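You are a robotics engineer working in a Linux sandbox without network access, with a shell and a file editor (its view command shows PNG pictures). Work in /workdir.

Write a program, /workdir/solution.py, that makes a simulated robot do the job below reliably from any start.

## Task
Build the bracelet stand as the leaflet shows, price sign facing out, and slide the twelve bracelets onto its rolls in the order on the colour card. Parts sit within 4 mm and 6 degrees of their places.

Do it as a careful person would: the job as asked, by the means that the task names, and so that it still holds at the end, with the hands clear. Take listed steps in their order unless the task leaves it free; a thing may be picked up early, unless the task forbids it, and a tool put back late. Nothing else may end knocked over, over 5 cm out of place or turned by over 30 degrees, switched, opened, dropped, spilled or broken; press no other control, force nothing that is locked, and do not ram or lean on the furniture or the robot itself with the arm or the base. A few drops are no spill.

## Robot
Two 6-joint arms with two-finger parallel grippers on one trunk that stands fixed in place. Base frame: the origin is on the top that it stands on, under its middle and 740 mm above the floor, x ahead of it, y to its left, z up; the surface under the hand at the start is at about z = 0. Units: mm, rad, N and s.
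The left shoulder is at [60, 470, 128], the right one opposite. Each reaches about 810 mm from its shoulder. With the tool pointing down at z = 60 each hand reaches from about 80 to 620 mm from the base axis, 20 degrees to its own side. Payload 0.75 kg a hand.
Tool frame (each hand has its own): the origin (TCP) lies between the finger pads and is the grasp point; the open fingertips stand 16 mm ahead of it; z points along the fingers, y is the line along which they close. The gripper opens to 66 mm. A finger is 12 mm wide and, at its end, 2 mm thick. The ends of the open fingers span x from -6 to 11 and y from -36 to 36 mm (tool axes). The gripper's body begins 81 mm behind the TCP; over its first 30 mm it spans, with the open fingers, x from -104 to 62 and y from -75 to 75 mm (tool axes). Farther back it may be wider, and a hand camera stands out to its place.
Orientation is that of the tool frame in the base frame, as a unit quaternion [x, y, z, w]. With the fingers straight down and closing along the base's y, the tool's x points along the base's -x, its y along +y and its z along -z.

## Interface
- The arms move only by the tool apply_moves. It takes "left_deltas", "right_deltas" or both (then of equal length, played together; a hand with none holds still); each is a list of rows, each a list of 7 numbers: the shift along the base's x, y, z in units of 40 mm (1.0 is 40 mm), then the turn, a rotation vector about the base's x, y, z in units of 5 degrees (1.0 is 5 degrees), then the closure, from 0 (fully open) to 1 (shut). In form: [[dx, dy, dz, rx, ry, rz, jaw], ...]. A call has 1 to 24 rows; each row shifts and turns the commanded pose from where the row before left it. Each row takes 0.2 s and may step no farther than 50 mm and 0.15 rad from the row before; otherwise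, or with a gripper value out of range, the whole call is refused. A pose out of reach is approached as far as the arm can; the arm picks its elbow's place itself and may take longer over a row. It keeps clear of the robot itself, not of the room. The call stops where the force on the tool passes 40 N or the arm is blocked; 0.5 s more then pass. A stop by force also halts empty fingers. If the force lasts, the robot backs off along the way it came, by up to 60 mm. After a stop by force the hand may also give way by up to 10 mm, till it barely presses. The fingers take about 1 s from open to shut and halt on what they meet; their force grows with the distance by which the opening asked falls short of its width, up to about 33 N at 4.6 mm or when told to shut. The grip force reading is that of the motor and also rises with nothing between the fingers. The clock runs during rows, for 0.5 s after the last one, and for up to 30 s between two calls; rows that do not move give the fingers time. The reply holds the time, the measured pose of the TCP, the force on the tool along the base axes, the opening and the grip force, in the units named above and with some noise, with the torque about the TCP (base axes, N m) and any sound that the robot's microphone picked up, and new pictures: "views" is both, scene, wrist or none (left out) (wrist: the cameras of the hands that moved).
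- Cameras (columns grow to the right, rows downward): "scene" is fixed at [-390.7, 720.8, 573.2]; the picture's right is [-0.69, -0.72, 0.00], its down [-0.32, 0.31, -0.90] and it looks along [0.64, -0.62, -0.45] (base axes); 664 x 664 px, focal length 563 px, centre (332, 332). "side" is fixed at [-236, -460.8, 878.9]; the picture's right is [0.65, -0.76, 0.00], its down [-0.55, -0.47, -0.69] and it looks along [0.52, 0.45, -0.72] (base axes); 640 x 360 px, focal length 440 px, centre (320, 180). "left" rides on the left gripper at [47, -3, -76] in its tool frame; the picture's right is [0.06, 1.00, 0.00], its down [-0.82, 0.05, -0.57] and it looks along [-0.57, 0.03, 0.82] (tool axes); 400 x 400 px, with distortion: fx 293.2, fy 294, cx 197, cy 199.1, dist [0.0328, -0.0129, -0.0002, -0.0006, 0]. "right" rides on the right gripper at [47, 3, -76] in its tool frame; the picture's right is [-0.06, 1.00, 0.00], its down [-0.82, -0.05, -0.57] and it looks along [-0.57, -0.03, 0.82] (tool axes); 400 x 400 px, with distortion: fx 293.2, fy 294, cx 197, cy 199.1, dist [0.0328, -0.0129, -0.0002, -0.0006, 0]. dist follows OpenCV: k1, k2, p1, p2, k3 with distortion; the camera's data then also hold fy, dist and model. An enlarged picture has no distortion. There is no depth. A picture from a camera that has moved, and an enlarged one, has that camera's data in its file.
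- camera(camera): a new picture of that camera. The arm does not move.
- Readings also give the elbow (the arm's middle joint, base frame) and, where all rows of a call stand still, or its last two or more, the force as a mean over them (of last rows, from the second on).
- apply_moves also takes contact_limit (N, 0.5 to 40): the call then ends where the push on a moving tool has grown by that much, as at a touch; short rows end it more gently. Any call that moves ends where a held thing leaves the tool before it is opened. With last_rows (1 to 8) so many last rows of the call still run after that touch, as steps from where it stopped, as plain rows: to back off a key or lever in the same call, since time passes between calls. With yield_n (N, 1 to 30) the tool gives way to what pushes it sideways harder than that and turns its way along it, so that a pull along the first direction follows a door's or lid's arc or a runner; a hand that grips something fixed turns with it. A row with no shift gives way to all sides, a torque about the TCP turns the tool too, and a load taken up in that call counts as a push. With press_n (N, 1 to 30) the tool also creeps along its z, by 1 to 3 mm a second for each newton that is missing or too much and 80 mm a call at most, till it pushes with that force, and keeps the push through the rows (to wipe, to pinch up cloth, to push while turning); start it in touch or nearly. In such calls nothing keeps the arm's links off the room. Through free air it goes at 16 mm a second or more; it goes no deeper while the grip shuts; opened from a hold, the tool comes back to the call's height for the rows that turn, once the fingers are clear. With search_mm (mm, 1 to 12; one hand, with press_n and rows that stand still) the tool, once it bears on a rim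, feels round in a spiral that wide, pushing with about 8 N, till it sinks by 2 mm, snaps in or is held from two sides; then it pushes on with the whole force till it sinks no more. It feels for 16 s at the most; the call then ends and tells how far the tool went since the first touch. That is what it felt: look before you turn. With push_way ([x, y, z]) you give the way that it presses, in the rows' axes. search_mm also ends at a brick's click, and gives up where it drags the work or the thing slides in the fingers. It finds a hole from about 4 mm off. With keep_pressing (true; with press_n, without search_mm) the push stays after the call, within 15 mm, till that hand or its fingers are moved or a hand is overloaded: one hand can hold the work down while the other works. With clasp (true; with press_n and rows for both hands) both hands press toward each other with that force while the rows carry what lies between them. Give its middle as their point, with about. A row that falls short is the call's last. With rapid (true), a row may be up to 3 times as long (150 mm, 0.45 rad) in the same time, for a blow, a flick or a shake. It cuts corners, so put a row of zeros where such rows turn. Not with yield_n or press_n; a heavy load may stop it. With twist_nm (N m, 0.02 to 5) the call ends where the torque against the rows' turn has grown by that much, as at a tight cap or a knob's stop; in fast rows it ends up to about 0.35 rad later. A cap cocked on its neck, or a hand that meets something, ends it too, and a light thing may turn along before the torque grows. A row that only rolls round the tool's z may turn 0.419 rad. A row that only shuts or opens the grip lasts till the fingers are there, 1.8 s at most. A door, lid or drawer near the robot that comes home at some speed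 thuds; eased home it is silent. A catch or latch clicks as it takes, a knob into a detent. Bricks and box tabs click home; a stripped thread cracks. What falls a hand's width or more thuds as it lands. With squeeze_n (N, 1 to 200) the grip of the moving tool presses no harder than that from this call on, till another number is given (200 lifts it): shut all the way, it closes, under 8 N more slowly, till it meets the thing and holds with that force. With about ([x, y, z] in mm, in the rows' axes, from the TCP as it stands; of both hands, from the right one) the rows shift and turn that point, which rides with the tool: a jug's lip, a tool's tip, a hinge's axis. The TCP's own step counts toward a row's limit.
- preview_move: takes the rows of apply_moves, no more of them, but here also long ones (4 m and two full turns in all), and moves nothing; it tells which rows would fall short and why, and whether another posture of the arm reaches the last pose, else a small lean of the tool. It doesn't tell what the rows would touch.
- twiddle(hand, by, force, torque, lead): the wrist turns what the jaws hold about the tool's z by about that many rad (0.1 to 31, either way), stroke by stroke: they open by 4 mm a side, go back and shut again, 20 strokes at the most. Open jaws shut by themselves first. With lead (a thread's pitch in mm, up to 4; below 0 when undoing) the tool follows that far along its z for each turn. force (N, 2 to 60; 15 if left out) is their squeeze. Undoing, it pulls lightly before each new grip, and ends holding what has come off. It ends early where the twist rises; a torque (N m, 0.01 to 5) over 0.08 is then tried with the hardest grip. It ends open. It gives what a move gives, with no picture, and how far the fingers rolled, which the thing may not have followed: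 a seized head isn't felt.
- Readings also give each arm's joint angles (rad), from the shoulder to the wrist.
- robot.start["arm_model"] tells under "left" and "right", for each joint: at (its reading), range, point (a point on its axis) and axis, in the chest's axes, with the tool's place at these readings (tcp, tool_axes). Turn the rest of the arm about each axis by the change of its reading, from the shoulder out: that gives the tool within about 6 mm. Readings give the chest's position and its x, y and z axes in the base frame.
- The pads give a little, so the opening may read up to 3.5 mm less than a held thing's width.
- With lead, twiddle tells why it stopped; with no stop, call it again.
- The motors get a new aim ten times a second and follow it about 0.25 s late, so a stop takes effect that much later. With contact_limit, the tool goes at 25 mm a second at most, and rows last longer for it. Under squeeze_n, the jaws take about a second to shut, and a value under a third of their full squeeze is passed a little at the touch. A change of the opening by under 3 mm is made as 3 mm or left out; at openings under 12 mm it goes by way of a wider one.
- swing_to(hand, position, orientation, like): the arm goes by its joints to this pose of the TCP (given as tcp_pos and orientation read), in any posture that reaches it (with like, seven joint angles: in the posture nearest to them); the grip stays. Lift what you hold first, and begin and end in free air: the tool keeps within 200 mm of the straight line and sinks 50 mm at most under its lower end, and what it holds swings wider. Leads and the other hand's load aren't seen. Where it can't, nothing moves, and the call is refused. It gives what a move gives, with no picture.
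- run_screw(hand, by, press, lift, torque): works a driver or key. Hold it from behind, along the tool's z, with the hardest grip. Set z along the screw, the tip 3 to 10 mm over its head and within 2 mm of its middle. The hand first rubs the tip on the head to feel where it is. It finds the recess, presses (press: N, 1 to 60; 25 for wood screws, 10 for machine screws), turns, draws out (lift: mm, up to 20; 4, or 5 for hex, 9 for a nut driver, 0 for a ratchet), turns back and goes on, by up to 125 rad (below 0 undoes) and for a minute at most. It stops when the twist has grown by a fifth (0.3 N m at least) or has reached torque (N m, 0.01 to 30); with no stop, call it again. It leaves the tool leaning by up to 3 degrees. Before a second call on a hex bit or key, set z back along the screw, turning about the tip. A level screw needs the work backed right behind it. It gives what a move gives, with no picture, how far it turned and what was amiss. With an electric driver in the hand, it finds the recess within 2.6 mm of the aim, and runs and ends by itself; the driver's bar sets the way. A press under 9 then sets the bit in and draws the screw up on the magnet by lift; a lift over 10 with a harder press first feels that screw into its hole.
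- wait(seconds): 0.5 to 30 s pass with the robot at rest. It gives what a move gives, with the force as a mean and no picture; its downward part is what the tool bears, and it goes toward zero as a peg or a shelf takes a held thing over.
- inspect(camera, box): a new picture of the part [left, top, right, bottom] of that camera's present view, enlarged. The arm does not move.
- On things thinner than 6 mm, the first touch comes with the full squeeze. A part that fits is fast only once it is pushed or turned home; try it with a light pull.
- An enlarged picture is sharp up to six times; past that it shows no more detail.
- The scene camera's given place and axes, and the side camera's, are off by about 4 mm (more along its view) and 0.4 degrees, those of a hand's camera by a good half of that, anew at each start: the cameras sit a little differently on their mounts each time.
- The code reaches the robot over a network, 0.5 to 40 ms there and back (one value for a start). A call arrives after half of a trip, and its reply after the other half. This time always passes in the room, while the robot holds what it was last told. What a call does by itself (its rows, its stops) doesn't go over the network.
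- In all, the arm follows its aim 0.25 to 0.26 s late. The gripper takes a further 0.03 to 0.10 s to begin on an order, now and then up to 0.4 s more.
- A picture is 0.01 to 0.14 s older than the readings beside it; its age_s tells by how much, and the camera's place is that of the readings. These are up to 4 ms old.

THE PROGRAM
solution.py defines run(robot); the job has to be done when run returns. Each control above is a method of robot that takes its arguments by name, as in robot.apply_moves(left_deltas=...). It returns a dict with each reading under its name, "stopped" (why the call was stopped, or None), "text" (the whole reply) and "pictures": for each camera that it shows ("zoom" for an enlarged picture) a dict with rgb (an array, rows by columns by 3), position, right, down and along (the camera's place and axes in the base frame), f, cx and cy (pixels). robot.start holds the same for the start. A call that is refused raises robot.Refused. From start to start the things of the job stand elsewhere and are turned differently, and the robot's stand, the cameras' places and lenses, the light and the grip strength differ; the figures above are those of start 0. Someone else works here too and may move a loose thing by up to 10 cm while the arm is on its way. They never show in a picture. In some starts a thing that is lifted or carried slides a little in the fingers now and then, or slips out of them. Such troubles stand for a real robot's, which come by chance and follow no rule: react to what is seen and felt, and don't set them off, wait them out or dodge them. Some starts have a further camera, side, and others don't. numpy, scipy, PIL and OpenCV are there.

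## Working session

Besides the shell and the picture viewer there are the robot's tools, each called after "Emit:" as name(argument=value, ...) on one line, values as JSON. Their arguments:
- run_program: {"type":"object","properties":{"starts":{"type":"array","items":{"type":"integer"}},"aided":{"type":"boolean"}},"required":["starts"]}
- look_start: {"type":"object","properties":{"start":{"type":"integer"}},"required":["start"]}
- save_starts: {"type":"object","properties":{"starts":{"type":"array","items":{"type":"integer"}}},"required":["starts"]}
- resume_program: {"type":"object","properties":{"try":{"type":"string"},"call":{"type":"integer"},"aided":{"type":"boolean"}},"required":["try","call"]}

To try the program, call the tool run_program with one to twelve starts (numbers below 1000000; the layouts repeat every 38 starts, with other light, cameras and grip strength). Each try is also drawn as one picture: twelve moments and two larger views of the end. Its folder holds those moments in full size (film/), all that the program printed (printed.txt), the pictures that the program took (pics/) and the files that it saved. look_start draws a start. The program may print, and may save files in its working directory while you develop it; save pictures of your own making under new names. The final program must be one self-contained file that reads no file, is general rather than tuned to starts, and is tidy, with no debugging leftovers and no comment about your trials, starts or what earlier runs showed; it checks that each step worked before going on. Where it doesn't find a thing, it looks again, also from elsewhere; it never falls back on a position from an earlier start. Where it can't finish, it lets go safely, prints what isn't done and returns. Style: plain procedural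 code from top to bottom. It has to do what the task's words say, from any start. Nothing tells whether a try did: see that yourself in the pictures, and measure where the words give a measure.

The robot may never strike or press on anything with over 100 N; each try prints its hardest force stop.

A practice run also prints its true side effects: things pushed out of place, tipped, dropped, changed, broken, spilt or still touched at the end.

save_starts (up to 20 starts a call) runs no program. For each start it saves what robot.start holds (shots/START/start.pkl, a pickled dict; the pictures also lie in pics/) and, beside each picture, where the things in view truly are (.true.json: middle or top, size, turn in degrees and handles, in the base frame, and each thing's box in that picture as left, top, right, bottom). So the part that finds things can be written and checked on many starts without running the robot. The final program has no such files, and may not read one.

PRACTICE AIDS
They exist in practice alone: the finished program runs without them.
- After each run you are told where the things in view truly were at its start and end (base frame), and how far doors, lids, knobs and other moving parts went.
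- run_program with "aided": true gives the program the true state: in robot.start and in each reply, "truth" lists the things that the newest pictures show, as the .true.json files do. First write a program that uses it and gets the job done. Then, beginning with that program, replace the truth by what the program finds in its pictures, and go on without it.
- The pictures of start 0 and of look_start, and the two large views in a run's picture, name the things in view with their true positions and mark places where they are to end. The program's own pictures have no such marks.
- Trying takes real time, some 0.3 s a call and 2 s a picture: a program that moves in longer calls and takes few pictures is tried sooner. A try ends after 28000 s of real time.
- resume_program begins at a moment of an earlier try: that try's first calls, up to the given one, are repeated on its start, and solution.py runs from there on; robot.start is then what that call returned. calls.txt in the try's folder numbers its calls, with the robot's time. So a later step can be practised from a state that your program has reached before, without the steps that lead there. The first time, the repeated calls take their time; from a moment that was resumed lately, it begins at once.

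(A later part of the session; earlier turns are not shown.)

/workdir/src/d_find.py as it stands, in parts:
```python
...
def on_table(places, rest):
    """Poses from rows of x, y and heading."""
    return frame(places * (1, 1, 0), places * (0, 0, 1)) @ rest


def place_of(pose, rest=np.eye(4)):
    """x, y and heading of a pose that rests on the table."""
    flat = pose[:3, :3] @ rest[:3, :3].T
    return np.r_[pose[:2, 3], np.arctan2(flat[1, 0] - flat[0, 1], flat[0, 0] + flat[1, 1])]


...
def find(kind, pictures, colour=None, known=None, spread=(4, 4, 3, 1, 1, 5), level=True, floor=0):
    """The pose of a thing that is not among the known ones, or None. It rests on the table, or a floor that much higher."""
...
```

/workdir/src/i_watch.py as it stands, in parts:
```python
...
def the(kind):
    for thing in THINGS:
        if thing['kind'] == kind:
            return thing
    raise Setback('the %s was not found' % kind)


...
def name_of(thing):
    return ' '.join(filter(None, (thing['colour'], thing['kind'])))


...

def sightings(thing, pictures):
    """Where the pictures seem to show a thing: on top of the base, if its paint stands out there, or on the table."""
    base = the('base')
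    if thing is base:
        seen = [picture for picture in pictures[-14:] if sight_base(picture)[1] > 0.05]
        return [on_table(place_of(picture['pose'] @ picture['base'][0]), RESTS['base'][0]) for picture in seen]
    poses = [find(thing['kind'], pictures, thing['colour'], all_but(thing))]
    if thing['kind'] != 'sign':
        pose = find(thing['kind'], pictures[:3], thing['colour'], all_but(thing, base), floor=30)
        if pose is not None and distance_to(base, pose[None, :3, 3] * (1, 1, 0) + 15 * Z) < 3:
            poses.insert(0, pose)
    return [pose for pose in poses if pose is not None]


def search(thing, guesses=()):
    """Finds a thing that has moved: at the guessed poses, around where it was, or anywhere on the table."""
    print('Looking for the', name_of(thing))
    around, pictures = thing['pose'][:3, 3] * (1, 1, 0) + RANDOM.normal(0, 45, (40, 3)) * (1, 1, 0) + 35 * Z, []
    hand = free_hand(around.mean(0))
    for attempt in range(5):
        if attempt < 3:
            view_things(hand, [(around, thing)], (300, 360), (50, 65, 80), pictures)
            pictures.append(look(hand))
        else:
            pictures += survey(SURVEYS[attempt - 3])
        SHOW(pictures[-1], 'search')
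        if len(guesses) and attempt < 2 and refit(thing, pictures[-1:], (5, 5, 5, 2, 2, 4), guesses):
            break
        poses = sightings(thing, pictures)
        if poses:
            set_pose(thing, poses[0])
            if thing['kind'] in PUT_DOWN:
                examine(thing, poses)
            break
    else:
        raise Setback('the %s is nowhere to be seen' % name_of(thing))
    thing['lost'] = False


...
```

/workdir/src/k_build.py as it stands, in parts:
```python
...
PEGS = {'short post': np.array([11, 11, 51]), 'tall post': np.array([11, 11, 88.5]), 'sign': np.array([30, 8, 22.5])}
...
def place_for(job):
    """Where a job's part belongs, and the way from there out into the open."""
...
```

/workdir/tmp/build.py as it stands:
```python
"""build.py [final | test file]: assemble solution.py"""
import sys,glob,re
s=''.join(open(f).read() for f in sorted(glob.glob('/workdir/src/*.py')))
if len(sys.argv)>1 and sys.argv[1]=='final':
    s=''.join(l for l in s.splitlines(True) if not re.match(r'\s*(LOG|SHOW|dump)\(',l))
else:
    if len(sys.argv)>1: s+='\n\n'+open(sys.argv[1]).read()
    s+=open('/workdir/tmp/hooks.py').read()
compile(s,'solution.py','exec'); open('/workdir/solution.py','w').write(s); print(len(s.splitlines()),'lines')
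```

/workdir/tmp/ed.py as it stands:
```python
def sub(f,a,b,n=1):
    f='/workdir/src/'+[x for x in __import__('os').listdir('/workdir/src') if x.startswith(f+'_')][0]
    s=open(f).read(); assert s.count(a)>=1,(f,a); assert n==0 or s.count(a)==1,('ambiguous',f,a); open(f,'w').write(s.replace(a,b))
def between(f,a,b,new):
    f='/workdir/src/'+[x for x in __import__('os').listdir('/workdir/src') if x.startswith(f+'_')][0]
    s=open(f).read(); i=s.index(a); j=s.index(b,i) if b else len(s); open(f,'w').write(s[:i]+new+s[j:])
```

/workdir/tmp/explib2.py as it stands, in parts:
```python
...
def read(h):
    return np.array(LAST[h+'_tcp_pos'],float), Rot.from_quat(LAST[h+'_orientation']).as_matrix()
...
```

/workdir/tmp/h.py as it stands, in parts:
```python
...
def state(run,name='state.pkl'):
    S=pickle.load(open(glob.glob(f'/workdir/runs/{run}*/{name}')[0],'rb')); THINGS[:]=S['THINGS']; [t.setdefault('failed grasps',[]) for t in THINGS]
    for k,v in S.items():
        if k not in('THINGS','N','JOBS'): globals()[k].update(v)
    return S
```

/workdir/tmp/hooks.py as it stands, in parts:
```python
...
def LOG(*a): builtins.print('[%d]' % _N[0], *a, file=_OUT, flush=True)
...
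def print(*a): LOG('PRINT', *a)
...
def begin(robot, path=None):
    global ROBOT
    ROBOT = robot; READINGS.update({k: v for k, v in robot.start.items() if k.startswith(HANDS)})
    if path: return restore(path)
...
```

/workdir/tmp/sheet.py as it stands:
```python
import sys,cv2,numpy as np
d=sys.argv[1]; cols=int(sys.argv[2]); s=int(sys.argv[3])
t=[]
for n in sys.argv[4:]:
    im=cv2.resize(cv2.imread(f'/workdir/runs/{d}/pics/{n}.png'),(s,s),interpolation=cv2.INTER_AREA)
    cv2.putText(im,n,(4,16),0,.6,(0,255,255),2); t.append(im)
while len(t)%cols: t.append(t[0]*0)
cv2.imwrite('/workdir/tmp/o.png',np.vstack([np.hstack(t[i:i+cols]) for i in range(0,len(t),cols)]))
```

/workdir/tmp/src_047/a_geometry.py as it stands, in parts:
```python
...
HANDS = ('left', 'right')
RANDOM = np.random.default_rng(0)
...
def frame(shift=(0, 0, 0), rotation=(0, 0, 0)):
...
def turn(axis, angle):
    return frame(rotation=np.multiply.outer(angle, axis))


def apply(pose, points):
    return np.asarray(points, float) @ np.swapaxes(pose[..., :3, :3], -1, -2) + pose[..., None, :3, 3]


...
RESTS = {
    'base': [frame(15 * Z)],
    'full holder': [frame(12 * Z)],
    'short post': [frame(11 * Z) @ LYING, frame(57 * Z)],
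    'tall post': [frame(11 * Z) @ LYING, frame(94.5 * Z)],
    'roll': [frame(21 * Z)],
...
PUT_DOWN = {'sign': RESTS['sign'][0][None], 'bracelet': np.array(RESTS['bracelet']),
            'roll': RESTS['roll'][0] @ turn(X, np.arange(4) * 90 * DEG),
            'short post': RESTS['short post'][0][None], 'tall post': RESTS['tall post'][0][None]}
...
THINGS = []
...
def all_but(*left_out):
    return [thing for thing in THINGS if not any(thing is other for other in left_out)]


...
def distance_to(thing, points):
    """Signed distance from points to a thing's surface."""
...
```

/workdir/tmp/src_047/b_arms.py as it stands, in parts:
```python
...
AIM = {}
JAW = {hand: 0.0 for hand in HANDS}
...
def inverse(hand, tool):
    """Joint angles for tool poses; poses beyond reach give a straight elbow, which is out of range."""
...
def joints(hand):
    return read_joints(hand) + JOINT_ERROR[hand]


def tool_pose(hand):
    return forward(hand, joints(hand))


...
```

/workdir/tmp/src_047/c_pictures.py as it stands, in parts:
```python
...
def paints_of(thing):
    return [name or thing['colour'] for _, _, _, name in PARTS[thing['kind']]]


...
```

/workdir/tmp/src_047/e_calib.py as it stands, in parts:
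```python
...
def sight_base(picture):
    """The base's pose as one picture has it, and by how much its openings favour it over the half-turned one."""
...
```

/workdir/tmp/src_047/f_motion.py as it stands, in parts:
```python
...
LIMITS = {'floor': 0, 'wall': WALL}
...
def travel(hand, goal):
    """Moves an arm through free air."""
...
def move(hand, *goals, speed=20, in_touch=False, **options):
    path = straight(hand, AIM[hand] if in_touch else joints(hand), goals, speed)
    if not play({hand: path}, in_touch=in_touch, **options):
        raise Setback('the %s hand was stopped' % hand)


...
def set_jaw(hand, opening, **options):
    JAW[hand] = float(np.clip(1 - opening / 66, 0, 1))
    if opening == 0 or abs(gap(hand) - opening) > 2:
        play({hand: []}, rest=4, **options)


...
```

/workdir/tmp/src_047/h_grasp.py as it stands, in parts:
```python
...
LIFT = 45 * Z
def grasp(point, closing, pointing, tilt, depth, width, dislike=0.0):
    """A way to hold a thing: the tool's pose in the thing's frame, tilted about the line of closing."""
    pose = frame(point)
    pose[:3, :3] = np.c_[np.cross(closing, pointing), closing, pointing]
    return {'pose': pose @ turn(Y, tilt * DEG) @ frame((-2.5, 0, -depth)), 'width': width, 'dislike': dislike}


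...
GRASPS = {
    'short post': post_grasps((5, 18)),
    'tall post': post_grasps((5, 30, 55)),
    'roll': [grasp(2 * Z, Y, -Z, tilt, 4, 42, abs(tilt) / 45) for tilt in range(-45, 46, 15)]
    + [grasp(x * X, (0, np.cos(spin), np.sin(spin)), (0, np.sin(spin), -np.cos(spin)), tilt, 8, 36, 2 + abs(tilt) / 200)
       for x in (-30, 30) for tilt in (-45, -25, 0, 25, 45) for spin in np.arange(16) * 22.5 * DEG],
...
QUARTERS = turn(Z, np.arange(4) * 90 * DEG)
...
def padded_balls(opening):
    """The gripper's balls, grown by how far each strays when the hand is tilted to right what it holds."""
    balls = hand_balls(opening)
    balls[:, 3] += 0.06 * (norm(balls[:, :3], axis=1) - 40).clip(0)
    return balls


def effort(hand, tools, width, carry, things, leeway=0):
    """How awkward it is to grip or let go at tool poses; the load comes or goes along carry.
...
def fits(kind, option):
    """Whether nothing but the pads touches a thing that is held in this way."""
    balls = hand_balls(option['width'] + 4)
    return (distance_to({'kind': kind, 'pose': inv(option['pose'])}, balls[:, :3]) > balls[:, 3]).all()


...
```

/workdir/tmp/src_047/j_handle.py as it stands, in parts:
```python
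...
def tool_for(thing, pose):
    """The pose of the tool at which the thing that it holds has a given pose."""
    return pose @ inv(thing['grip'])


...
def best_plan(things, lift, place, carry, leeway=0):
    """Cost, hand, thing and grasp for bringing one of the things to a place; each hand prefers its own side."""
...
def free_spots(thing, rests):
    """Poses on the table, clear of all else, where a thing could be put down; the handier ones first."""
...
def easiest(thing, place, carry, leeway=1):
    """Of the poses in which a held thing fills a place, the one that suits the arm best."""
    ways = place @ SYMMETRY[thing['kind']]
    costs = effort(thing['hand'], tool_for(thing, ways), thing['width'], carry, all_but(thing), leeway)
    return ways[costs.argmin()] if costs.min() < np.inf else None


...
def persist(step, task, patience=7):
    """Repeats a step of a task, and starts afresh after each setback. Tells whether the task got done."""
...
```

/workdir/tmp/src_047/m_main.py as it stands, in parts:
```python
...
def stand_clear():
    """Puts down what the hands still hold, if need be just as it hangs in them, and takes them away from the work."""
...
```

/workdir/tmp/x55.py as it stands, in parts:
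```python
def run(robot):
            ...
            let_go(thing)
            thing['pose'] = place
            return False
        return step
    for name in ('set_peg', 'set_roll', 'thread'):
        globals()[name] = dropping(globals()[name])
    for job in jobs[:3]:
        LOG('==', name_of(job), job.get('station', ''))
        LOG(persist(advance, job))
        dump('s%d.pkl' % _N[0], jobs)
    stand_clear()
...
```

```bash
cd /workdir; sed -n 30,70p tmp/h.py | grep -n "def state" -A14; grep -n "^def clearance" -A24 src/*.py | cut -d- -f3- ; grep -n "^def hand_balls" -A16 src/*.py | cut -d- -f3-; ls runs/054_start34/*.pkl
```

```text
21:def state(run,name='state.pkl'):
22-    S=pickle.load(open(glob.glob(f'/workdir/runs/{run}*/{name}')[0],'rb')); THINGS[:]=S['THINGS']; [t.setdefault('failed grasps',[]) for t in THINGS]
23-    for k,v in S.items():
24-        if k not in('THINGS','N','JOBS'): globals()[k].update(v)
25-    return S
src/f_motion.py:27:def clearance(hand, q, in_hand, things, mind_other=True):
    """For each row of joint angles, the least distance of the arm from things, table, wall and other arm."""
    centres, radii = arm_balls(hand, q, in_hand)
    x, y, z = np.moveaxis(centres, -1, 0)
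    room = np.min([z - LIMITS['floor'], LIMITS['wall'] - x, SIDE_WALLS - np.abs(y)], 0) - radii
    for thing in things:
        near = ((centres - thing['pose'][:3, 3]) ** 2).sum(-1) < (radius_of(thing['kind']) + radii + 30) ** 2
        if near.any():
            room[near] = np.minimum(room[near], distance_to(thing, centres[near]) - np.broadcast_to(radii, near.shape)[near])
    if mind_other:
        theirs, their_radii = present_balls(other(hand))
        mine, big = radii > 9, their_radii > 9
        apart = cdist(centres[:, mine].reshape(-1, 3), theirs[big]) - their_radii[big]
        room[:, mine] = np.minimum(room[:, mine], apart.min(1).reshape(len(q), -1) - radii[mine] - 15)
    return room.min(1).clip(max=30)


def carried_balls(hand):
    """The gripper's balls and points on what it holds."""
    balls, thing = hand_balls(gap(hand)), held_by(hand)
    for form, centre, half, _ in PARTS[thing['kind']] if thing else ():
        corners = corners_of(form, centre, half)
        points = apply(thing['grip'], np.vstack([corners, (corners + np.roll(corners, 1, 0)) / 2, (corners + centre) / 2]))
        balls = np.vstack([balls, np.c_[points, np.zeros(len(points))]])
    return balls
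src/b_arms.py:83:def hand_balls(opening):
    """Balls (x, y, z, radius) that fill the gripper, in the tool's frame."""
    balls = [(x, y, -94, 19) for x in (-12, 12) for y in range(-60, 61, 30)]
    balls += [(x, y, z, 17) for x, z in ((-97, -110), (-78, -119)) for y in (-10, 10)]
    balls += [(54, 0, -82, 14), (-50, 0, -125, 20), (0, 0, -135, 34), (0, 0, -170, 36), (0, 0, -205, 38)]
    for side in (-1, 1):
        balls.append((16, side * (opening / 2 + 20), -65, 18))
        for z in (15, 11, 5, -2, -11, -22, -36, -52, -68):
            radius = min(12.5, 1.2 + 0.21 * (17 - z))
            for x in np.linspace(radius - 2.5 - 0.35 * (17 - z), 8.5 + 0.2 * (17 - z) - radius, 3):
                balls.append((x, side * (opening / 2 + radius), z, radius))
    return np.array(balls, float)


def arm_balls(hand, q, in_hand):
    """Centres and radii of the balls that fill an arm and those given in its tool's frame."""
    forearm, tool = links(hand, q)
runs/054_start34/aligns.pkl
runs/054_start34/motion.pkl
runs/054_start34/s110.pkl
runs/054_start34/s258.pkl
runs/054_start34/s280.pkl
runs/054_start34/state.pkl
```

```bash
cd /workdir/tmp; cat > t62.py <<'E'
from h import *
S=state('054_start34','s110.pkl')
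p=the('short post'); print(p['pose'], the('base')['pose'][:3,3], LIMITS)
job=S['JOBS'][0]; place,carry=place_for(job)
for hand in HANDS:
  for o in GRASPS['short post'][:11]:
    tools=p['pose']@QUARTERS@o['pose']
    k=np.argmin(tools[:,2,2])
    if tools[k,2,2]>-0.3: continue
    b=padded_balls(42); c=apply(tools[k],b[:,:3])
    print(hand, round(np.degrees(np.arccos(-tools[k,2,2]))), 'fits',fits('short post',o),'base clear %.1f'%(distance_to(the('base'),c)-b[:,3]).min(),
      [effort(hand,tools,22,LIFT,all_but(p),l).min().round(1) for l in (0,1,1.6)], effort(hand,tools,22,LIFT,[],0).min().round(1), effort(hand,place@QUARTERS@o['pose'],22,carry,all_but(p)).min().round(1))
E
python3 t62.py | sed 's/np.float64//g'
```

```text
Traceback (most recent call last):
  File "/workdir/tmp/t62.py", line 1, in <module>
    from h import *
  File "/workdir/tmp/h.py", line 3, in <module>
    from sheet import sheet
  File "/workdir/tmp/sheet.py", line 2, in <module>
    d=sys.argv[1]; cols=int(sys.argv[2]); s=int(sys.argv[3])
      ~~~~~~~~^^^
IndexError: list index out of range
```

```bash
cd /workdir/tmp; mv sheet.py pics.py; grep -h "sheet(" *.py | head -4 | cut -c1-160; cat > sheet.py <<'E'
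import cv2, numpy as np
def sheet(ims, cols=4, size=400, out='/workdir/tmp/o.png', *a, **k):
    t=[]
    for im in ims:
        if isinstance(im,str): im=cv2.imread(im)
        t.append(cv2.resize(im,(size,size),interpolation=cv2.INTER_AREA))
    while len(t)%cols: t.append(t[0]*0)
    cv2.imwrite(out,np.vstack([np.hstack(t[i:i+cols]) for i in range(0,len(t),cols)]))
E
python3 t62.py | sed 's/np.float64//g'
```

```text
sheet(ims,'/workdir/tmp/a.png',4,400)
sheet(ims,'a.png',4)
sheet([f'../runs/005_start0/pics/{n}.png' for n in ('014_zoom','015_zoom','006_scene')],'a.png',3)
sheet([cv2.imread('a.png'),cv2.warpPerspective(q,H,(800,860),flags=cv2.INTER_CUBIC)],'a.png',2)
[[  0.01   0.01   1.   440.27]
 [  0.03   1.    -0.01  97.36]
 [ -1.     0.03   0.01  43.33]
 [  0.     0.     0.     1.  ]] [405.05 107.69  15.  ] {'floor': 0, 'wall': 690}
left 69 fits True base clear 2.7 [(inf), (inf), (inf)] inf 0.4
left 69 fits True base clear 2.7 [(inf), (inf), (inf)] inf 0.3
left 54 fits True base clear 0.7 [(inf), (inf), (inf)] inf 0.4
left 54 fits True base clear 1.3 [(inf), (inf), (inf)] inf 0.4
left 39 fits True base clear -0.5 [(inf), (inf), (inf)] inf 0.5
left 39 fits True base clear -0.1 [(inf), (inf), (inf)] inf 0.5
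left 24 fits True base clear -0.9 [(inf), (inf), (inf)] inf 2.8
left 24 fits True base clear -0.7 [(inf), (inf), (inf)] inf 0.6
left 9 fits True base clear -0.6 [(inf), (5.5), (5.5)] inf inf
left 9 fits True base clear -0.5 [(inf), (inf), (inf)] inf 2.0
right 69 fits True base clear 2.7 [(inf), (inf), (inf)] inf inf
right 69 fits True base clear 2.7 [(inf), (inf), (inf)] inf inf
right 54 fits True base clear 0.7 [(inf), (inf), (inf)] inf 1.4
right 54 fits True base clear 1.3 [(inf), (inf), (inf)] inf 1.5
right 39 fits True base clear -0.5 [(inf), (inf), (inf)] inf 1.1
right 39 fits True base clear -0.1 [(inf), (inf), (inf)] inf 0.8
right 24 fits True base clear -0.9 [(inf), (inf), (inf)] inf inf
right 24 fits True base clear -0.7 [(inf), (inf), (inf)] inf 1.0
right 9 fits True base clear -0.6 [(inf), (inf), (inf)] inf inf
right 9 fits True base clear -0.5 [(inf), (inf), (inf)] inf 1.9
```

```bash
cd /workdir/tmp; cat > e72.py <<'E'
from ed import sub
sub('h', '''    return [grasp(height * Z, Y, -Z, tilt, 4, 22, abs(abs(tilt) - 35) / 40 + rank * 0.3)
            for rank, height in enumerate(heights) for tilt in (0, 20, -20, 35, -35, 50, -50, 65, -65, 80, -80)]
''', '''    """Grasps from the tenon's side, and last some from the foot's side to move a post that lies badly."""
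    return ([grasp(height * Z, Y, -Z, tilt, 4, 22, abs(abs(tilt) - 35) / 40 + rank * 0.3)
             for rank, height in enumerate(heights) for tilt in (0, 20, -20, 35, -35, 50, -50, 65, -65, 80, -80)]
            + [grasp(0 * Z, Y, -Z, tilt, 5, 22, 6) for tilt in (100, -100, 120, -120)])
''')
E
PYTHONPATH=. python3 e72.py; cd ..; python3 tmp/build.py tmp/x55.py
```

```text
2202 lines
```

Emit:
resume_program(try="052_start34", call=59)

```text
start 34: the program ran to its end; ended at 1293 s after 411 calls; force stops 0; side effects: none; picture: runs/055_start34/film.png
truly, at the start (base frame, mm): weighted stand base middle [400.0, 109.0, 15.0], turned -90.0 degrees; short oak post middle [529.0, 340.0, 57.0], turned -88.0 degrees; velvet roll middle [392.0, -156.0, 21.0], turned -87.0 degrees; studded bracelet middle [526.0, 227.0, 10.0], turned 148.0 degrees; studded bracelet middle [352.0, 416.0, 10.0], turned 150.0 degrees; studded bracelet middle [203.0, 488.0, 10.0], turned 13.0 degrees; studded bracelet middle [101.0, 38.0, 10.0], turned -135.0 degrees; studded bracelet middle [305.0, -165.0, 32.0], turned -93.0 degrees; studded bracelet middle [318.0, -343.0, 10.0], turned 61.0 degrees; tall oak post middle [527.0, 404.0, 95.0], turned -88.0 degrees; velvet roll middle [480.0, -123.0, 21.0], turned -91.0 degrees; studded bracelet middle [104.0, 284.0, 10.0], turned -81.0 degrees; studded bracelet middle [419.0, -20.0, 10.0], turned 6.0 degrees; studded bracelet middle [432.0, 414.0, 10.0], turned 40.0 degrees; studded bracelet middle [168.0, -154.0, 10.0], turned -30.0 degrees; studded bracelet middle [154.0, -260.0, 10.0], turned -151.0 degrees
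truly, at the end (base frame, mm): weighted stand base middle [400.0, 108.0, 15.0], turned -90.0 degrees; short oak post middle [443.0, 154.0, 41.0], turned 13.0 degrees; velvet roll middle [392.0, -156.0, 21.0], turned -87.0 degrees; studded bracelet middle [526.0, 227.0, 10.0], turned 148.0 degrees; studded bracelet middle [352.0, 416.0, 10.0], turned 150.0 degrees; studded bracelet middle [203.0, 488.0, 10.0], turned 13.0 degrees; studded bracelet middle [101.0, 38.0, 10.0], turned -135.0 degrees; studded bracelet middle [305.0, -165.0, 32.0], turned -93.0 degrees; studded bracelet middle [318.0, -343.0, 10.0], turned 61.0 degrees; tall oak post middle [527.0, 404.0, 95.0], turned -88.0 degrees; velvet roll middle [199.0, 133.0, 21.0], turned 80.0 degrees; studded bracelet middle [104.0, 284.0, 10.0], turned -81.0 degrees; studded bracelet middle [419.0, -20.0, 10.0], turned 6.0 degrees; studded bracelet middle [432.0, 414.0, 10.0], turned 40.0 degrees; studded bracelet middle [168.0, -154.0, 10.0], turned -30.0 degrees; studded bracelet middle [154.0, -260.0, 10.0], turned -151.0 degrees
```

```bash
cd /workdir; grep "==\|PRINT\|DROP\|off by\|True\|False\|Error\|stopped" runs/055_start34/out.txt | cut -c1-130 | head -50
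```

```text
[58] == short post 
[70] DROP short post
[72] PRINT Looking for the short post
[78]    off by 74.0 mm 90.9 deg
[80] PRINT Moving the short post to a handier spot.
[80] PRINT Trying again: the short post is out of reach
[82]    off by 74.5 mm 90.9 deg
[84] PRINT Moving the short post to a handier spot.
[84] PRINT Trying again: the short post is out of reach
[86]    off by 74.2 mm 90.9 deg
[88] PRINT Moving the short post to a handier spot.
[88] PRINT Trying again: the short post is out of reach
[90]    off by 74.5 mm 90.9 deg
[92] PRINT Moving the short post to a handier spot.
[92] PRINT Trying again: the short post is out of reach
[94]    off by 74.4 mm 90.9 deg
[96] PRINT Moving the short post to a handier spot.
[96] PRINT Trying again: the short post is out of reach
[98]    off by 74.3 mm 90.7 deg
[100] PRINT Moving the short post to a handier spot.
[100] PRINT Trying again: the short post is out of reach
[102]    off by 74.6 mm 90.7 deg
[104] PRINT Moving the short post to a handier spot.
[104] PRINT Trying again: the short post is out of reach
[106]    off by 74.4 mm 90.7 deg
[108] PRINT Moving the short post to a handier spot.
[108] PRINT Trying again: the short post is out of reach
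[110] False
[110] == roll 
[131] DROP roll
[133] PRINT Looking for the roll
[142]    off by 55.2 mm 0.7 deg
[176] PRINT Trying again: the roll does not go in
[197] PRINT Trying again: the roll and its post do not show
[199] PRINT Moving the roll to a handier spot.
[215]    off by 272.8 mm 13.5 deg
[250] PRINT Trying again: the roll and its post do not show
[268] PRINT Trying again: the roll and its post do not show
[287] PRINT Trying again: the roll and its post do not show
[289] PRINT Moving the roll to a handier spot.
[305]    off by 305.1 mm 8.6 deg
[339] PRINT Trying again: the roll and its post do not show
[356] PRINT Trying again: the roll and its post do not show
[375] PRINT Trying again: the roll and its post do not show
[377] PRINT Moving the roll to a handier spot.
[394]    off by 330.3 mm 17.2 deg
[427] PRINT Trying again: the roll and its post do not show
[429] False
[429] == yellow bracelet -28
[432] PRINT Trying again: the yellow bracelet is not where it was
```

```bash
cd /workdir/tmp; cat > t63.py <<'E'
from h import *
for run in ('054_start34','055_start34'):
  S=state(run,'s110.pkl')
  p=the('short post'); print(p['pose'][:3,2:].T)
  job=S['JOBS'][0]; place,carry=place_for(job)
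  spots=free_spots(p,PUT_DOWN['short post'])[:60]
  for depth in (5,6,7):
   for tilt in (90,100,-100,120,-120):
    o=grasp(0*Z,Y,-Z,tilt,depth,22,6)
    tools=p['pose']@QUARTERS@o['pose']
    k=np.argmin(tools[:,2,2])
    b=padded_balls(42); c=apply(tools[k],b[:,:3])
    print(depth,tilt,'fits',fits('short post',o),'base clear %.1f'%(distance_to(the('base'),c)-b[:,3]).min(),
      [[effort(hand,tools,22,LIFT,all_but(p),l).min().round(1) for l in (0,1)] for hand in HANDS], sum(effort('left',s@QUARTERS@o['pose'],22,LIFT,all_but(p)).min()<99 for s in spots[:30]))
E
python3 t63.py | sed 's/np.float64//g; s/[()]//g'
```

```text
[[  1.    -0.01   0.01]
 [440.27  97.36  43.33]]
5 90 fits True base clear 0.9 [[2.8, 2.8], [inf, inf]] 0
5 100 fits True base clear 0.4 [[inf, 2.9], [inf, inf]] 0
5 -100 fits True base clear 0.3 [[inf, 2.8], [inf, inf]] 0
5 120 fits True base clear 0.3 [[inf, 2.9], [inf, inf]] 0
5 -120 fits True base clear -0.1 [[inf, 2.9], [inf, inf]] 0
6 90 fits True base clear 1.9 [[2.1, 2.1], [inf, inf]] 0
6 100 fits True base clear 1.4 [[1.9, 1.9], [inf, inf]] 0
6 -100 fits True base clear 1.2 [[1.9, 1.9], [inf, inf]] 0
6 120 fits True base clear 1.2 [[2.1, 2.1], [inf, inf]] 0
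6 -120 fits True base clear 0.8 [[2.4, 2.4], [inf, inf]] 0
7 90 fits True base clear 2.9 [[1.8, 1.8], [inf, inf]] 21
7 100 fits True base clear 2.3 [[1.4, 1.4], [inf, inf]] 22
7 -100 fits True base clear 2.2 [[1.4, 1.4], [inf, inf]] 27
7 120 fits True base clear 2.0 [[1.6, 1.6], [inf, inf]] 0
7 -120 fits True base clear 1.7 [[1.7, 1.7], [inf, inf]] 0
[[  1.     0.01  -0.01]
 [441.4   95.94  44.89]]
5 90 fits True base clear 2.6 [[2.1, 2.1], [inf, inf]] 0
5 100 fits True base clear 2.1 [[1.5, 1.5], [inf, inf]] 0
5 -100 fits True base clear 2.0 [[1.4, 1.4], [inf, inf]] 0
5 120 fits True base clear 2.0 [[1.6, 1.6], [inf, inf]] 0
5 -120 fits True base clear 1.6 [[1.7, 1.7], [inf, inf]] 0
6 90 fits True base clear 3.6 [[1.9, 1.9], [inf, inf]] 0
6 100 fits True base clear 3.1 [[1.2, 1.2], [inf, inf]] 0
6 -100 fits True base clear 3.0 [[1.1, 1.1], [inf, inf]] 0
6 120 fits True base clear 2.8 [[1.3, 1.3], [inf, inf]] 0
6 -120 fits True base clear 2.5 [[1.4, 1.4], [inf, inf]] 0
7 90 fits True base clear 4.6 [[1.7, 1.7], [inf, inf]] 26
7 100 fits True base clear 4.1 [[1.0, 1.0], [inf, inf]] 25
7 -100 fits True base clear 4.0 [[0.9, 0.9], [inf, inf]] 27
7 120 fits True base clear 3.7 [[1.1, 1.1], [inf, inf]] 0
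7 -120 fits True base clear 3.4 [[1.1, 1.1], [inf, inf]] 0
```

```bash
cd /workdir/tmp; cat > e73.py <<'E'
from ed import sub
sub('h', '''"""Grasps from the tenon's side, and last some from the foot's side to move a post that lies badly."""''',
 '''"""Grasps for a post that stands, and shallower ones for a post that lies."""''')
sub('h', "[grasp(0 * Z, Y, -Z, tilt, 5, 22, 6) for tilt in (100, -100, 120, -120)])", "[grasp(5 * Z, Y, -Z, tilt, 8, 22, 4) for tilt in (65, -65, 80, -80, 100, -100)])")
E
PYTHONPATH=. python3 e73.py; cat > t64.py <<'E'
from h import *
S=state('055_start34','s110.pkl')
base=the('base')
for kind in ('short post','tall post'):
  p=the(kind); job=[j for j in S['JOBS'] if j['kind']==kind][0]; place,carry=place_for(job)
  keep=p['pose']
  spots=free_spots(p,PUT_DOWN[kind]); spots=spots[RANDOM.permutation(len(spots))[:14]]
  onbase=[base['pose']@frame((RANDOM.uniform(-30,30),RANDOM.uniform(-50,70),15),(0,0,RANDOM.uniform(-3.2,3.2)))@RESTS[kind][0] for _ in range(8)]
  full=GRASPS[kind]
  for name,gr in (('old',full[:-6]),('new',full)):
    GRASPS[kind]=gr; out=[]
    for s in list(spots)+onbase:
        p['pose']=keep; targets=free_spots(p,PUT_DOWN[kind])[:6] if 0 else None
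        p['pose']=s
        r='-'
        if best_plan([p],LIFT,place,carry,0)[3]: r='D'
        elif best_plan([p],LIFT,place,carry,1)[3]: r='d'
        elif any(best_plan([p],LIFT,t,LIFT,0.8)[3] for t in free_spots(p,PUT_DOWN[kind])[:10]): r='s'
        out.append(r)
    print(kind,name,''.join(out[:14]),''.join(out[14:]))
  p['pose']=keep
E
time python3 t64.py
```

```text
short post old d--dd-----dddd Ddd----d
short post new DDsDDDsDDDDDDD DDDdDsDD
tall post old -------------- dDD-D-dd
tall post new DDD-D-DDDDD--- dDD-DDdd
real	0m58.853s
user	0m57.610s
sys	0m1.404s
```

```bash
cd /workdir/tmp; cat > e74.py <<'E'
from ed import sub
sub('h', "[grasp(5 * Z, Y, -Z, tilt, 8, 22, 4) for tilt in (65, -65, 80, -80, 100, -100)])", "[grasp(height * Z, Y, -Z, tilt, 8, 22, 4) for height in heights for tilt in (50, -50, 65, -65, 80, -80, 100, -100)])")
E
PYTHONPATH=. python3 e74.py; grep "== tall\|== short" ../runs/048_start319/out.txt; ls ../runs/048_start319/s*.pkl | tr '\n' ' ' | sed 's/..\/runs\/048_start319\///g'; cat > t65.py <<'E'
from h import *
import re
n=re.search(r'\[(\d+)\] == tall',open('/workdir/runs/048_start319/out.txt').read()).group(1)
S=state('048_start319','s%s.pkl'%n)
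kind='tall post'
p=the(kind); job=[j for j in S['JOBS'] if j['kind']==kind][0]; place,carry=place_for(job)
spots=free_spots(p,PUT_DOWN[kind]); spots=spots[RANDOM.permutation(len(spots))[:20]]
for s in spots:
    p['pose']=s
    r='-'; t0=time.time()
    if best_plan([p],LIFT,place,carry,0)[3]: r='D'
    elif best_plan([p],LIFT,place,carry,1)[3]: r='d'
    elif any(best_plan([p],LIFT,t,LIFT,0.8)[3] for t in free_spots(p,PUT_DOWN[kind])[:20]): r='s'
    tk=[min(effort(h,p['pose']@QUARTERS@o['pose'],22,LIFT,all_but(p),1).min() for o in GRASPS[kind]) for h in HANDS]
    print(r,s[:2,3].round(),s[:2,2].round(1),np.round(tk,1),round(time.time()-t0,1))
E
python3 t65.py
```

```text
[82] == short post 
[363] == tall post 
s118.pkl s161.pkl s197.pkl s230.pkl s265.pkl s298.pkl s327.pkl s363.pkl s407.pkl s451.pkl s482.pkl s514.pkl s57.pkl s572.pkl s602.pkl s630.pkl s670.pkl s705.pkl s82.pkl state.pkl D [415. 111.] [1. 0.] [1.6 inf] 0.3
D [115. -14.] [-0.4 -0.9] [inf 3.8] 0.4
D [158. -58.] [ 1.  -0.1] [2.1 1.6] 0.7
D [240. 389.] [0.5 0.8] [1.6 inf] 0.3
D [134. -95.] [ 0.9 -0.4] [2.8 1.6] 0.5
- [ 315. -201.] [ 0.5 -0.9] [inf inf] 4.6
D [159.  99.] [-0.3 -1. ] [1.5 1.5] 0.5
D [ 323. -140.] [ 0.7 -0.7] [inf 1.6] 0.4
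s [139.  59.] [-1.   0.3] [1.6 2.1] 1.3
s [ 475. -126.] [0.9 0.4] [inf 2.1] 0.5
D [ 292. -228.] [-1.   0.3] [inf 1.6] 0.4
D [235. 332.] [-0.4 -0.9] [1.5 inf] 0.4
D [283. 302.] [-0.9 -0.5] [1.6 inf] 0.3
D [434. 209.] [-0.9 -0.4] [1.7 inf] 0.4
d [127.  18.] [-0.3 -0.9] [2.7 1.8] 0.6
s [ 144. -267.] [-0.9 -0.5] [inf 1.5] 0.9
D [193.  15.] [-0. -1.] [1.5 1.5] 0.5
D [ 335. -367.] [-0.3 -1. ] [inf 1.5] 0.4
D [302. 378.] [0.9 0.4] [1.5 inf] 0.3
D [141. -37.] [0.8 0.6] [1.6 1.5] 0.6
```

```bash
cd /workdir/tmp; cat > t66.py <<'E'
from h import *
def check(p,job,rests,n=10):
    place,carry=place_for(job); keep=p['pose']
    for name,rest in rests:
        p['pose']=keep
        spots=free_spots(p,rest[None]); spots=spots[RANDOM.permutation(len(spots))[:n]]
        out=''
        for s in spots:
            p['pose']=s; r='-'
            if best_plan([p],LIFT,place,carry,0)[3]: r='D'
            elif best_plan([p],LIFT,place,carry,1)[3]: r='d'
            elif any(best_plan([p],LIFT,t,LIFT,0.8)[3] for t in free_spots(p,PUT_DOWN[p['kind']])[:10]): r='s'
            out+=r
        print(p['kind'],name,out,flush=True)
    p['pose']=keep
S=state('048_start319','s670.pkl')
check(the('sign'),S['JOBS'][-1],[('up',RESTS['sign'][0]),('face',RESTS['sign'][1]),('back',RESTS['sign'][1]@turn(Z,np.pi)),('end',RESTS['sign'][2]),('head',RESTS['sign'][0]@turn(X,np.pi))])
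S=state('048_start319','s407.pkl')
job=S['JOBS'][9]; p=[t for t in THINGS if t['kind']=='roll' and not t['fitted']][0]
check(p,job,[(k*90,RESTS['roll'][0]@turn(X,k*np.pi/2)) for k in range(4)])
S=state('048_start319','s451.pkl')
job=S['JOBS'][10]; p=[t for t in THINGS if t['colour']==job['colour'] and not t['fitted']][0]
check(p,job,[('flat',RESTS['bracelet'][0]),('edge',RESTS['bracelet'][1])])
E
time python3 t66.py
```

```text
sign up DDsDDDDsDD
sign face sssss---ss
sign back d-ssd---s-
sign end ------s--s
sign head ----------
roll 0 DDDDDDDDDD
roll 90 DDDsDDDDDD
roll 180 ssssssssss
roll 270 sssDDDDDsD
bracelet flat DDsDsDDDDD
bracelet edge DDDDDDDDDD
real	1m17.067s
user	1m14.997s
sys	0m2.244s
```

```bash
cd /workdir; sed -i "s/        LOG(persist(advance, job))/        done = persist(advance, job); LOG(done)\n        if not done: break/" tmp/x55.py; python3 tmp/build.py tmp/x55.py
```

```text
2203 lines
```

Emit:
resume_program(try="052_start34", call=59)

```text
start 34: the program ran to its end; ended at 671 s after 237 calls; force stops 0; side effects: none; picture: runs/056_start34/film.png
truly, at the start (base frame, mm): weighted stand base middle [400.0, 109.0, 15.0], turned -90.0 degrees; short oak post middle [529.0, 340.0, 57.0], turned -88.0 degrees; velvet roll middle [392.0, -156.0, 21.0], turned -87.0 degrees; studded bracelet middle [526.0, 227.0, 10.0], turned 148.0 degrees; studded bracelet middle [352.0, 416.0, 10.0], turned 150.0 degrees; studded bracelet middle [203.0, 488.0, 10.0], turned 13.0 degrees; studded bracelet middle [101.0, 38.0, 10.0], turned -135.0 degrees; studded bracelet middle [305.0, -165.0, 32.0], turned -93.0 degrees; studded bracelet middle [318.0, -343.0, 10.0], turned 61.0 degrees; tall oak post middle [527.0,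 404.0, 95.0], turned -88.0 degrees; velvet roll middle [480.0, -123.0, 21.0], turned -91.0 degrees; studded bracelet middle [104.0, 284.0, 10.0], turned -81.0 degrees; studded bracelet middle [419.0, -20.0, 10.0], turned 6.0 degrees; studded bracelet middle [432.0, 414.0, 10.0], turned 40.0 degrees; studded bracelet middle [168.0, -154.0, 10.0], turned -30.0 degrees; studded bracelet middle [154.0, -260.0, 10.0], turned -151.0 degrees
truly, at the end (base frame, mm): weighted stand base middle [400.0, 109.0, 15.0], turned -90.0 degrees; short oak post middle [365.0, 109.0, 61.0], turned 180.0 degrees; velvet roll middle [365.0, 108.0, 116.0], turned -90.0 degrees; studded bracelet middle [526.0, 227.0, 10.0], turned 148.0 degrees; studded bracelet middle [352.0, 416.0, 10.0], turned 150.0 degrees; studded bracelet middle [366.0, 136.0, 109.0], turned 90.0 degrees; studded bracelet middle [101.0, 38.0, 10.0], turned -135.0 degrees; studded bracelet middle [305.0, -165.0, 32.0], turned -93.0 degrees; studded bracelet middle [318.0, -343.0, 10.0], turned 61.0 degrees; tall oak post middle [526.0, 404.0, 95.0], turned -89.0 degrees; velvet roll middle [480.0, -123.0, 21.0], turned -91.0 degrees; studded bracelet middle [104.0, 284.0, 10.0], turned -81.0 degrees; studded bracelet middle [419.0, -20.0, 10.0], turned 6.0 degrees; studded bracelet middle [432.0, 414.0, 10.0], turned 40.0 degrees; studded bracelet middle [168.0, -154.0, 10.0], turned -30.0 degrees; studded bracelet middle [154.0, -260.0, 10.0], turned -151.0 degrees
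```

```bash
cd /workdir; grep "==\|PRINT\|DROP\|off by\|True\|False\|Error\|stopped" runs/056_start34/out.txt | cut -c1-130 | head -40
```

```text
[58] == short post 
[70] DROP short post
[72] PRINT Looking for the short post
[78]    off by 72.2 mm 89.8 deg
[80] PRINT Moving the short post to a handier spot.
[101]    off by 254.7 mm 90.7 deg
[105] PRINT Moving the short post to a handier spot.
[129]    off by 132.4 mm 90.0 deg
[165]    off by 0.7 mm 1.2 deg
[165] True
[165] == roll 
[181] DROP roll
[183] PRINT Looking for the roll
[192]    off by 106.1 mm 0.5 deg
[230]    off by 0.8 mm 1.2 deg
[230] True
[230] == yellow bracelet -28
[242] DROP yellow bracelet
[244] PRINT Looking for the yellow bracelet
[253]    off by 96.4 mm 88.1 deg
[293]    off by 0.4 mm 1.5 deg
[293] True
```

```bash
cd /workdir; cat > tmp/x56.py <<'E'
def run(robot):
    jobs = begin(robot, STATE)
    plain = set_peg
    def step(thing, job):
        if job.get('dropped', 0) >= DROPS:
            return plain(thing, job)
        job['dropped'] = job.get('dropped', 0) + 1
        job['tries'] -= 1
        hand = thing['hand']
        place = easiest(thing, *place_for(job))
        for xy in SPOTS_[job['dropped'] - 1:]:
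            goal = place.copy(); goal[:3, 3] = (*xy, PEGS[thing['kind']][2] + HEIGHT)
            goal = frame(goal[:3, 3]) @ frame(rotation=RANDOM.normal(0, TILT, 3) * (1, 1, 0)) @ frame(-goal[:3, 3]) @ goal
            try:
                travel(hand, inverse(hand, tool_for(thing, goal)))
                break
            except Setback as s: LOG(s)
        LOG('DROP', name_of(thing))
        set_jaw(hand, 66)
        thing.update(hand=None, lost=True, pose=on_table(thing['pose'][:3, 3] * (1, 1, 0), RESTS[thing['kind']][0]))
        move(hand, frame(60 * Z) @ tool_pose(hand))
        return False
    globals()['set_peg'] = step
    job = [j for j in jobs if not j.get('part', {}).get('fitted')][0]
    LOG('==', name_of(job))
    LOG(persist(advance, job))
    stand_clear()
STATE, DROPS, HEIGHT, TILT, SPOTS_ = '/workdir/runs/048_start319/s363.pkl', 2, 50, 0.2, [(300, 300), (250, 250), (330, 200), (400, 300)]
E
python3 tmp/build.py tmp/x56.py
```

```text
2198 lines
```

Emit:
resume_program(try="048_start319", call=363)

```text
start 319: the program ran to its end; ended at 1446 s after 472 calls; force stops 0; side effects: none; picture: runs/057_start319/film.png
truly, at the start (base frame, mm): weighted stand base middle [395.0, 0.0, 15.0], turned -90.0 degrees; short oak post middle [430.0, 200.0, 57.0], turned -94.0 degrees; velvet roll middle [387.0, -280.0, 21.0], turned -85.0 degrees; studded bracelet middle [128.0, 134.0, 10.0], turned 129.0 degrees; studded bracelet middle [553.0, 243.0, 10.0], turned 129.0 degrees; studded bracelet middle [235.0, 70.0, 10.0], turned 58.0 degrees; studded bracelet middle [203.0, -80.0, 10.0], turned -93.0 degrees; studded bracelet middle [108.0, -299.0, 10.0], turned 130.0 degrees; studded bracelet middle [349.0, -123.0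, 10.0], turned 121.0 degrees; tall oak post middle [435.0, 264.0, 95.0], turned -94.0 degrees; velvet roll middle [474.0, -251.0, 21.0], turned -91.0 degrees; studded bracelet middle [122.0, 239.0, 10.0], turned -33.0 degrees; studded bracelet middle [586.0, -2.0, 10.0], turned 169.0 degrees; studded bracelet middle [380.0, 471.0, 10.0], turned -166.0 degrees; studded bracelet middle [221.0, -425.0, 10.0], turned -46.0 degrees; studded bracelet middle [113.0, -182.0, 10.0], turned -30.0 degrees
truly, at the end (base frame, mm): weighted stand base middle [395.0, 0.0, 15.0], turned -90.0 degrees; short oak post middle [360.0, 0.0, 61.0], turned 180.0 degrees; velvet roll middle [360.0, 0.0, 116.0], turned 90.0 degrees; studded bracelet middle [360.0, 71.0, 109.0], turned 90.0 degrees; studded bracelet middle [360.0, 51.0, 109.0], turned 91.0 degrees; studded bracelet middle [360.0, 28.0, 109.0], turned 90.0 degrees; studded bracelet middle [360.0, -30.0, 109.0], turned -89.0 degrees; studded bracelet middle [360.0, -50.0, 109.0], turned -89.0 degrees; studded bracelet middle [349.0, -123.0, 10.0], turned 121.0 degrees; tall oak post middle [279.0, 238.0, 25.0], turned 39.0 degrees; velvet roll middle [474.0, -251.0, 21.0], turned -91.0 degrees; studded bracelet middle [122.0, 239.0, 10.0], turned -33.0 degrees; studded bracelet middle [360.0, -72.0, 109.0], turned -90.0 degrees; studded bracelet middle [380.0, 471.0, 10.0], turned -166.0 degrees; studded bracelet middle [221.0, -425.0, 10.0], turned -46.0 degrees; studded bracelet middle [113.0, -182.0, 10.0], turned -30.0 degrees
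```

```bash
cd /workdir; grep "==\|PRINT\|DROP\|off by\|True\|False\|Error\|stopped\|no free" runs/057_start319/out.txt | cut -c1-130 | head -40
```

```text
[363] == tall post
[373] stopped: stopped in row 6 (left hand): the held thing left the tool; the commanded pose is now the measured one
[373] PRINT Trying again: the left hand was stopped
[374] PRINT The tall post has slipped out.
[375] PRINT Looking for the tall post
[382]    off by 357.8 mm 90.0 deg
[396] DROP tall post
[398] PRINT Looking for the tall post
[450] PRINT Trying again: the tall post is nowhere to be seen
[452] PRINT Looking for the tall post
[504] PRINT Trying again: the tall post is nowhere to be seen
[506] PRINT Looking for the tall post
[559] PRINT Trying again: the tall post is nowhere to be seen
[561] PRINT Looking for the tall post
[614] PRINT Trying again: the tall post is nowhere to be seen
[616] PRINT Looking for the tall post
[668] PRINT Trying again: the tall post is nowhere to be seen
[670] PRINT Looking for the tall post
[722] PRINT Trying again: the tall post is nowhere to be seen
[724] PRINT Looking for the tall post
[777] PRINT Trying again: the tall post is nowhere to be seen
[779] PRINT Looking for the tall post
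[831] PRINT Trying again: the tall post is nowhere to be seen
[833] False
```

```bash
cd /workdir; awk '/^\[(39[89]|40[0-9]|41[0-9])\]/' runs/057_start319/out.txt | grep "find\|view" | cut -c1-120 | head -24; python3 - <<'E'
import cv2,glob,re,numpy as np
L=open('/workdir/runs/057_start319/out.txt').read()
v=[int(n) for c,n in re.findall(r'\[(\d+)\]\s+view (\d+) search',L) if 398<int(c)<512][:6]
ims=[cv2.resize(cv2.imread(glob.glob('/workdir/runs/057_start319/v%03d_*'%n)[0]),(400,400)) for n in v]
cv2.imwrite('/workdir/tmp/o.png',np.vstack([np.hstack(ims[:3]),np.hstack(ims[3:6])]))
E
```

```text
[400]    view 8 search
[403]    view 9 search
[405]    view 10 search
```

View /workdir/tmp/o.png

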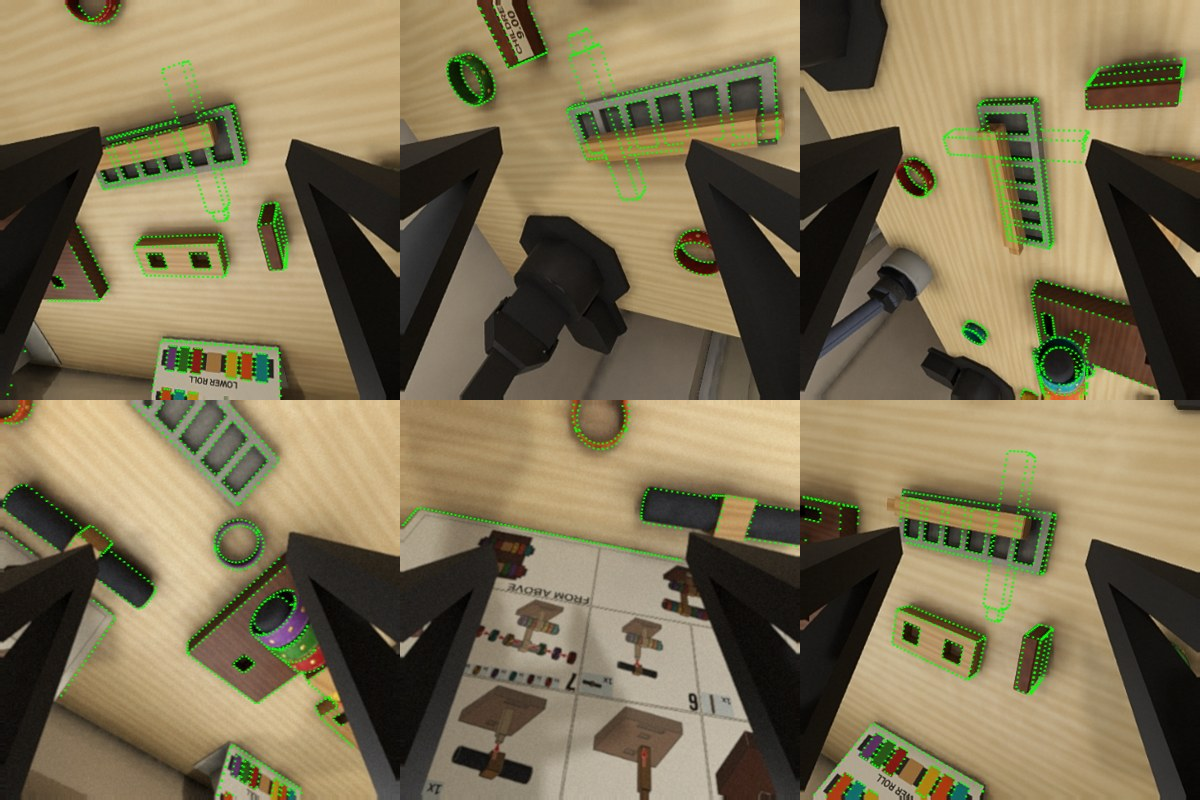

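```bash
cd /workdir/tmp; grep -n "^def paints_of" -A2 ../src/*.py | cut -d- -f3-; grep -n "'rack':" -A2 ../src/a_geometry.py | head -5; cat > e75.py <<'E'
import re
s=open('../src/i_watch.py').read()
a=s.index('def sightings'); b=s.index('def search(')
s=s[:a]+'''def sightings(thing, pictures):
    """Where the pictures seem to show a thing: on the table, or on top of the base or a rack if its paint stands out there.

    They come in no fixed order, so that a false one does not hide the true one for good.
    """
    if thing['kind'] == 'base':
        seen = [picture for picture in pictures[-14:] if sight_base(picture)[1] > 0.05]
        return [on_table(place_of(picture['pose'] @ picture['base'][0]), RESTS['base'][0]) for picture in seen]
    poses = [find(thing['kind'], pictures, thing['colour'], all_but(thing))]
    for deck in THINGS:
        if deck['kind'] in ('base', 'rack') and not set(paints_of(deck)) & set(paints_of(thing)):
            middle = deck['pose'][2, 3]
            pose = find(thing['kind'], pictures, thing['colour'], all_but(thing, deck), floor=2 * middle)
            if pose is not None and distance_to(deck, pose[None, :3, 3] * (1, 1, 0) + middle * Z) < 15:
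                poses.append(pose)
    return list(RANDOM.permutation([pose for pose in poses if pose is not None]))


'''+s[b:]
open('../src/i_watch.py','w').write(s)
E
python3 e75.py; cd ..; cat > tmp/x57.py <<'E'
def run(robot):
    jobs = begin(robot, '/workdir/runs/048_start319/s363.pkl')
    job = [j for j in jobs if not j.get('part', {}).get('fitted')][0]
    post = the('tall post'); job['part'] = post
    post.update(lost=True, pose=on_table(np.array([300., 300, 0]), RESTS['tall post'][0]))
    for hand in HANDS: AIM[hand] = joints(hand); JAW[hand] = 0.
    LOG('==', name_of(job))
    LOG(persist(advance, job))
    stand_clear()
E
python3 tmp/build.py tmp/x57.py; sed -n 396,399p runs/057_start319/calls.txt
```

```text
../src/c_pictures.py:86:def paints_of(thing):
    return [name or thing['colour'] for _, _, _, name in PARTS[thing['kind']]]

75:    'rack': [('box', (0, 0, 0), (95, 30, 7), 'pale')],
76-    'card': [('box', (0, 0, 0), (100, 1, 75), 'pale')] + [('box', bar, (9, 1, 18), 'coloured') for bar in CARD_BARS],
77-    'leaflet': [('box', (0, 25, 0), (212, 26, 148.5), 'pale')],
--
96:    'rack': [frame(7 * Z)],
2183 lines
396 922.4 s apply_moves
397 924.4 s apply_moves
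398 926.1 s apply_moves
399 929.9 s apply_moves
```

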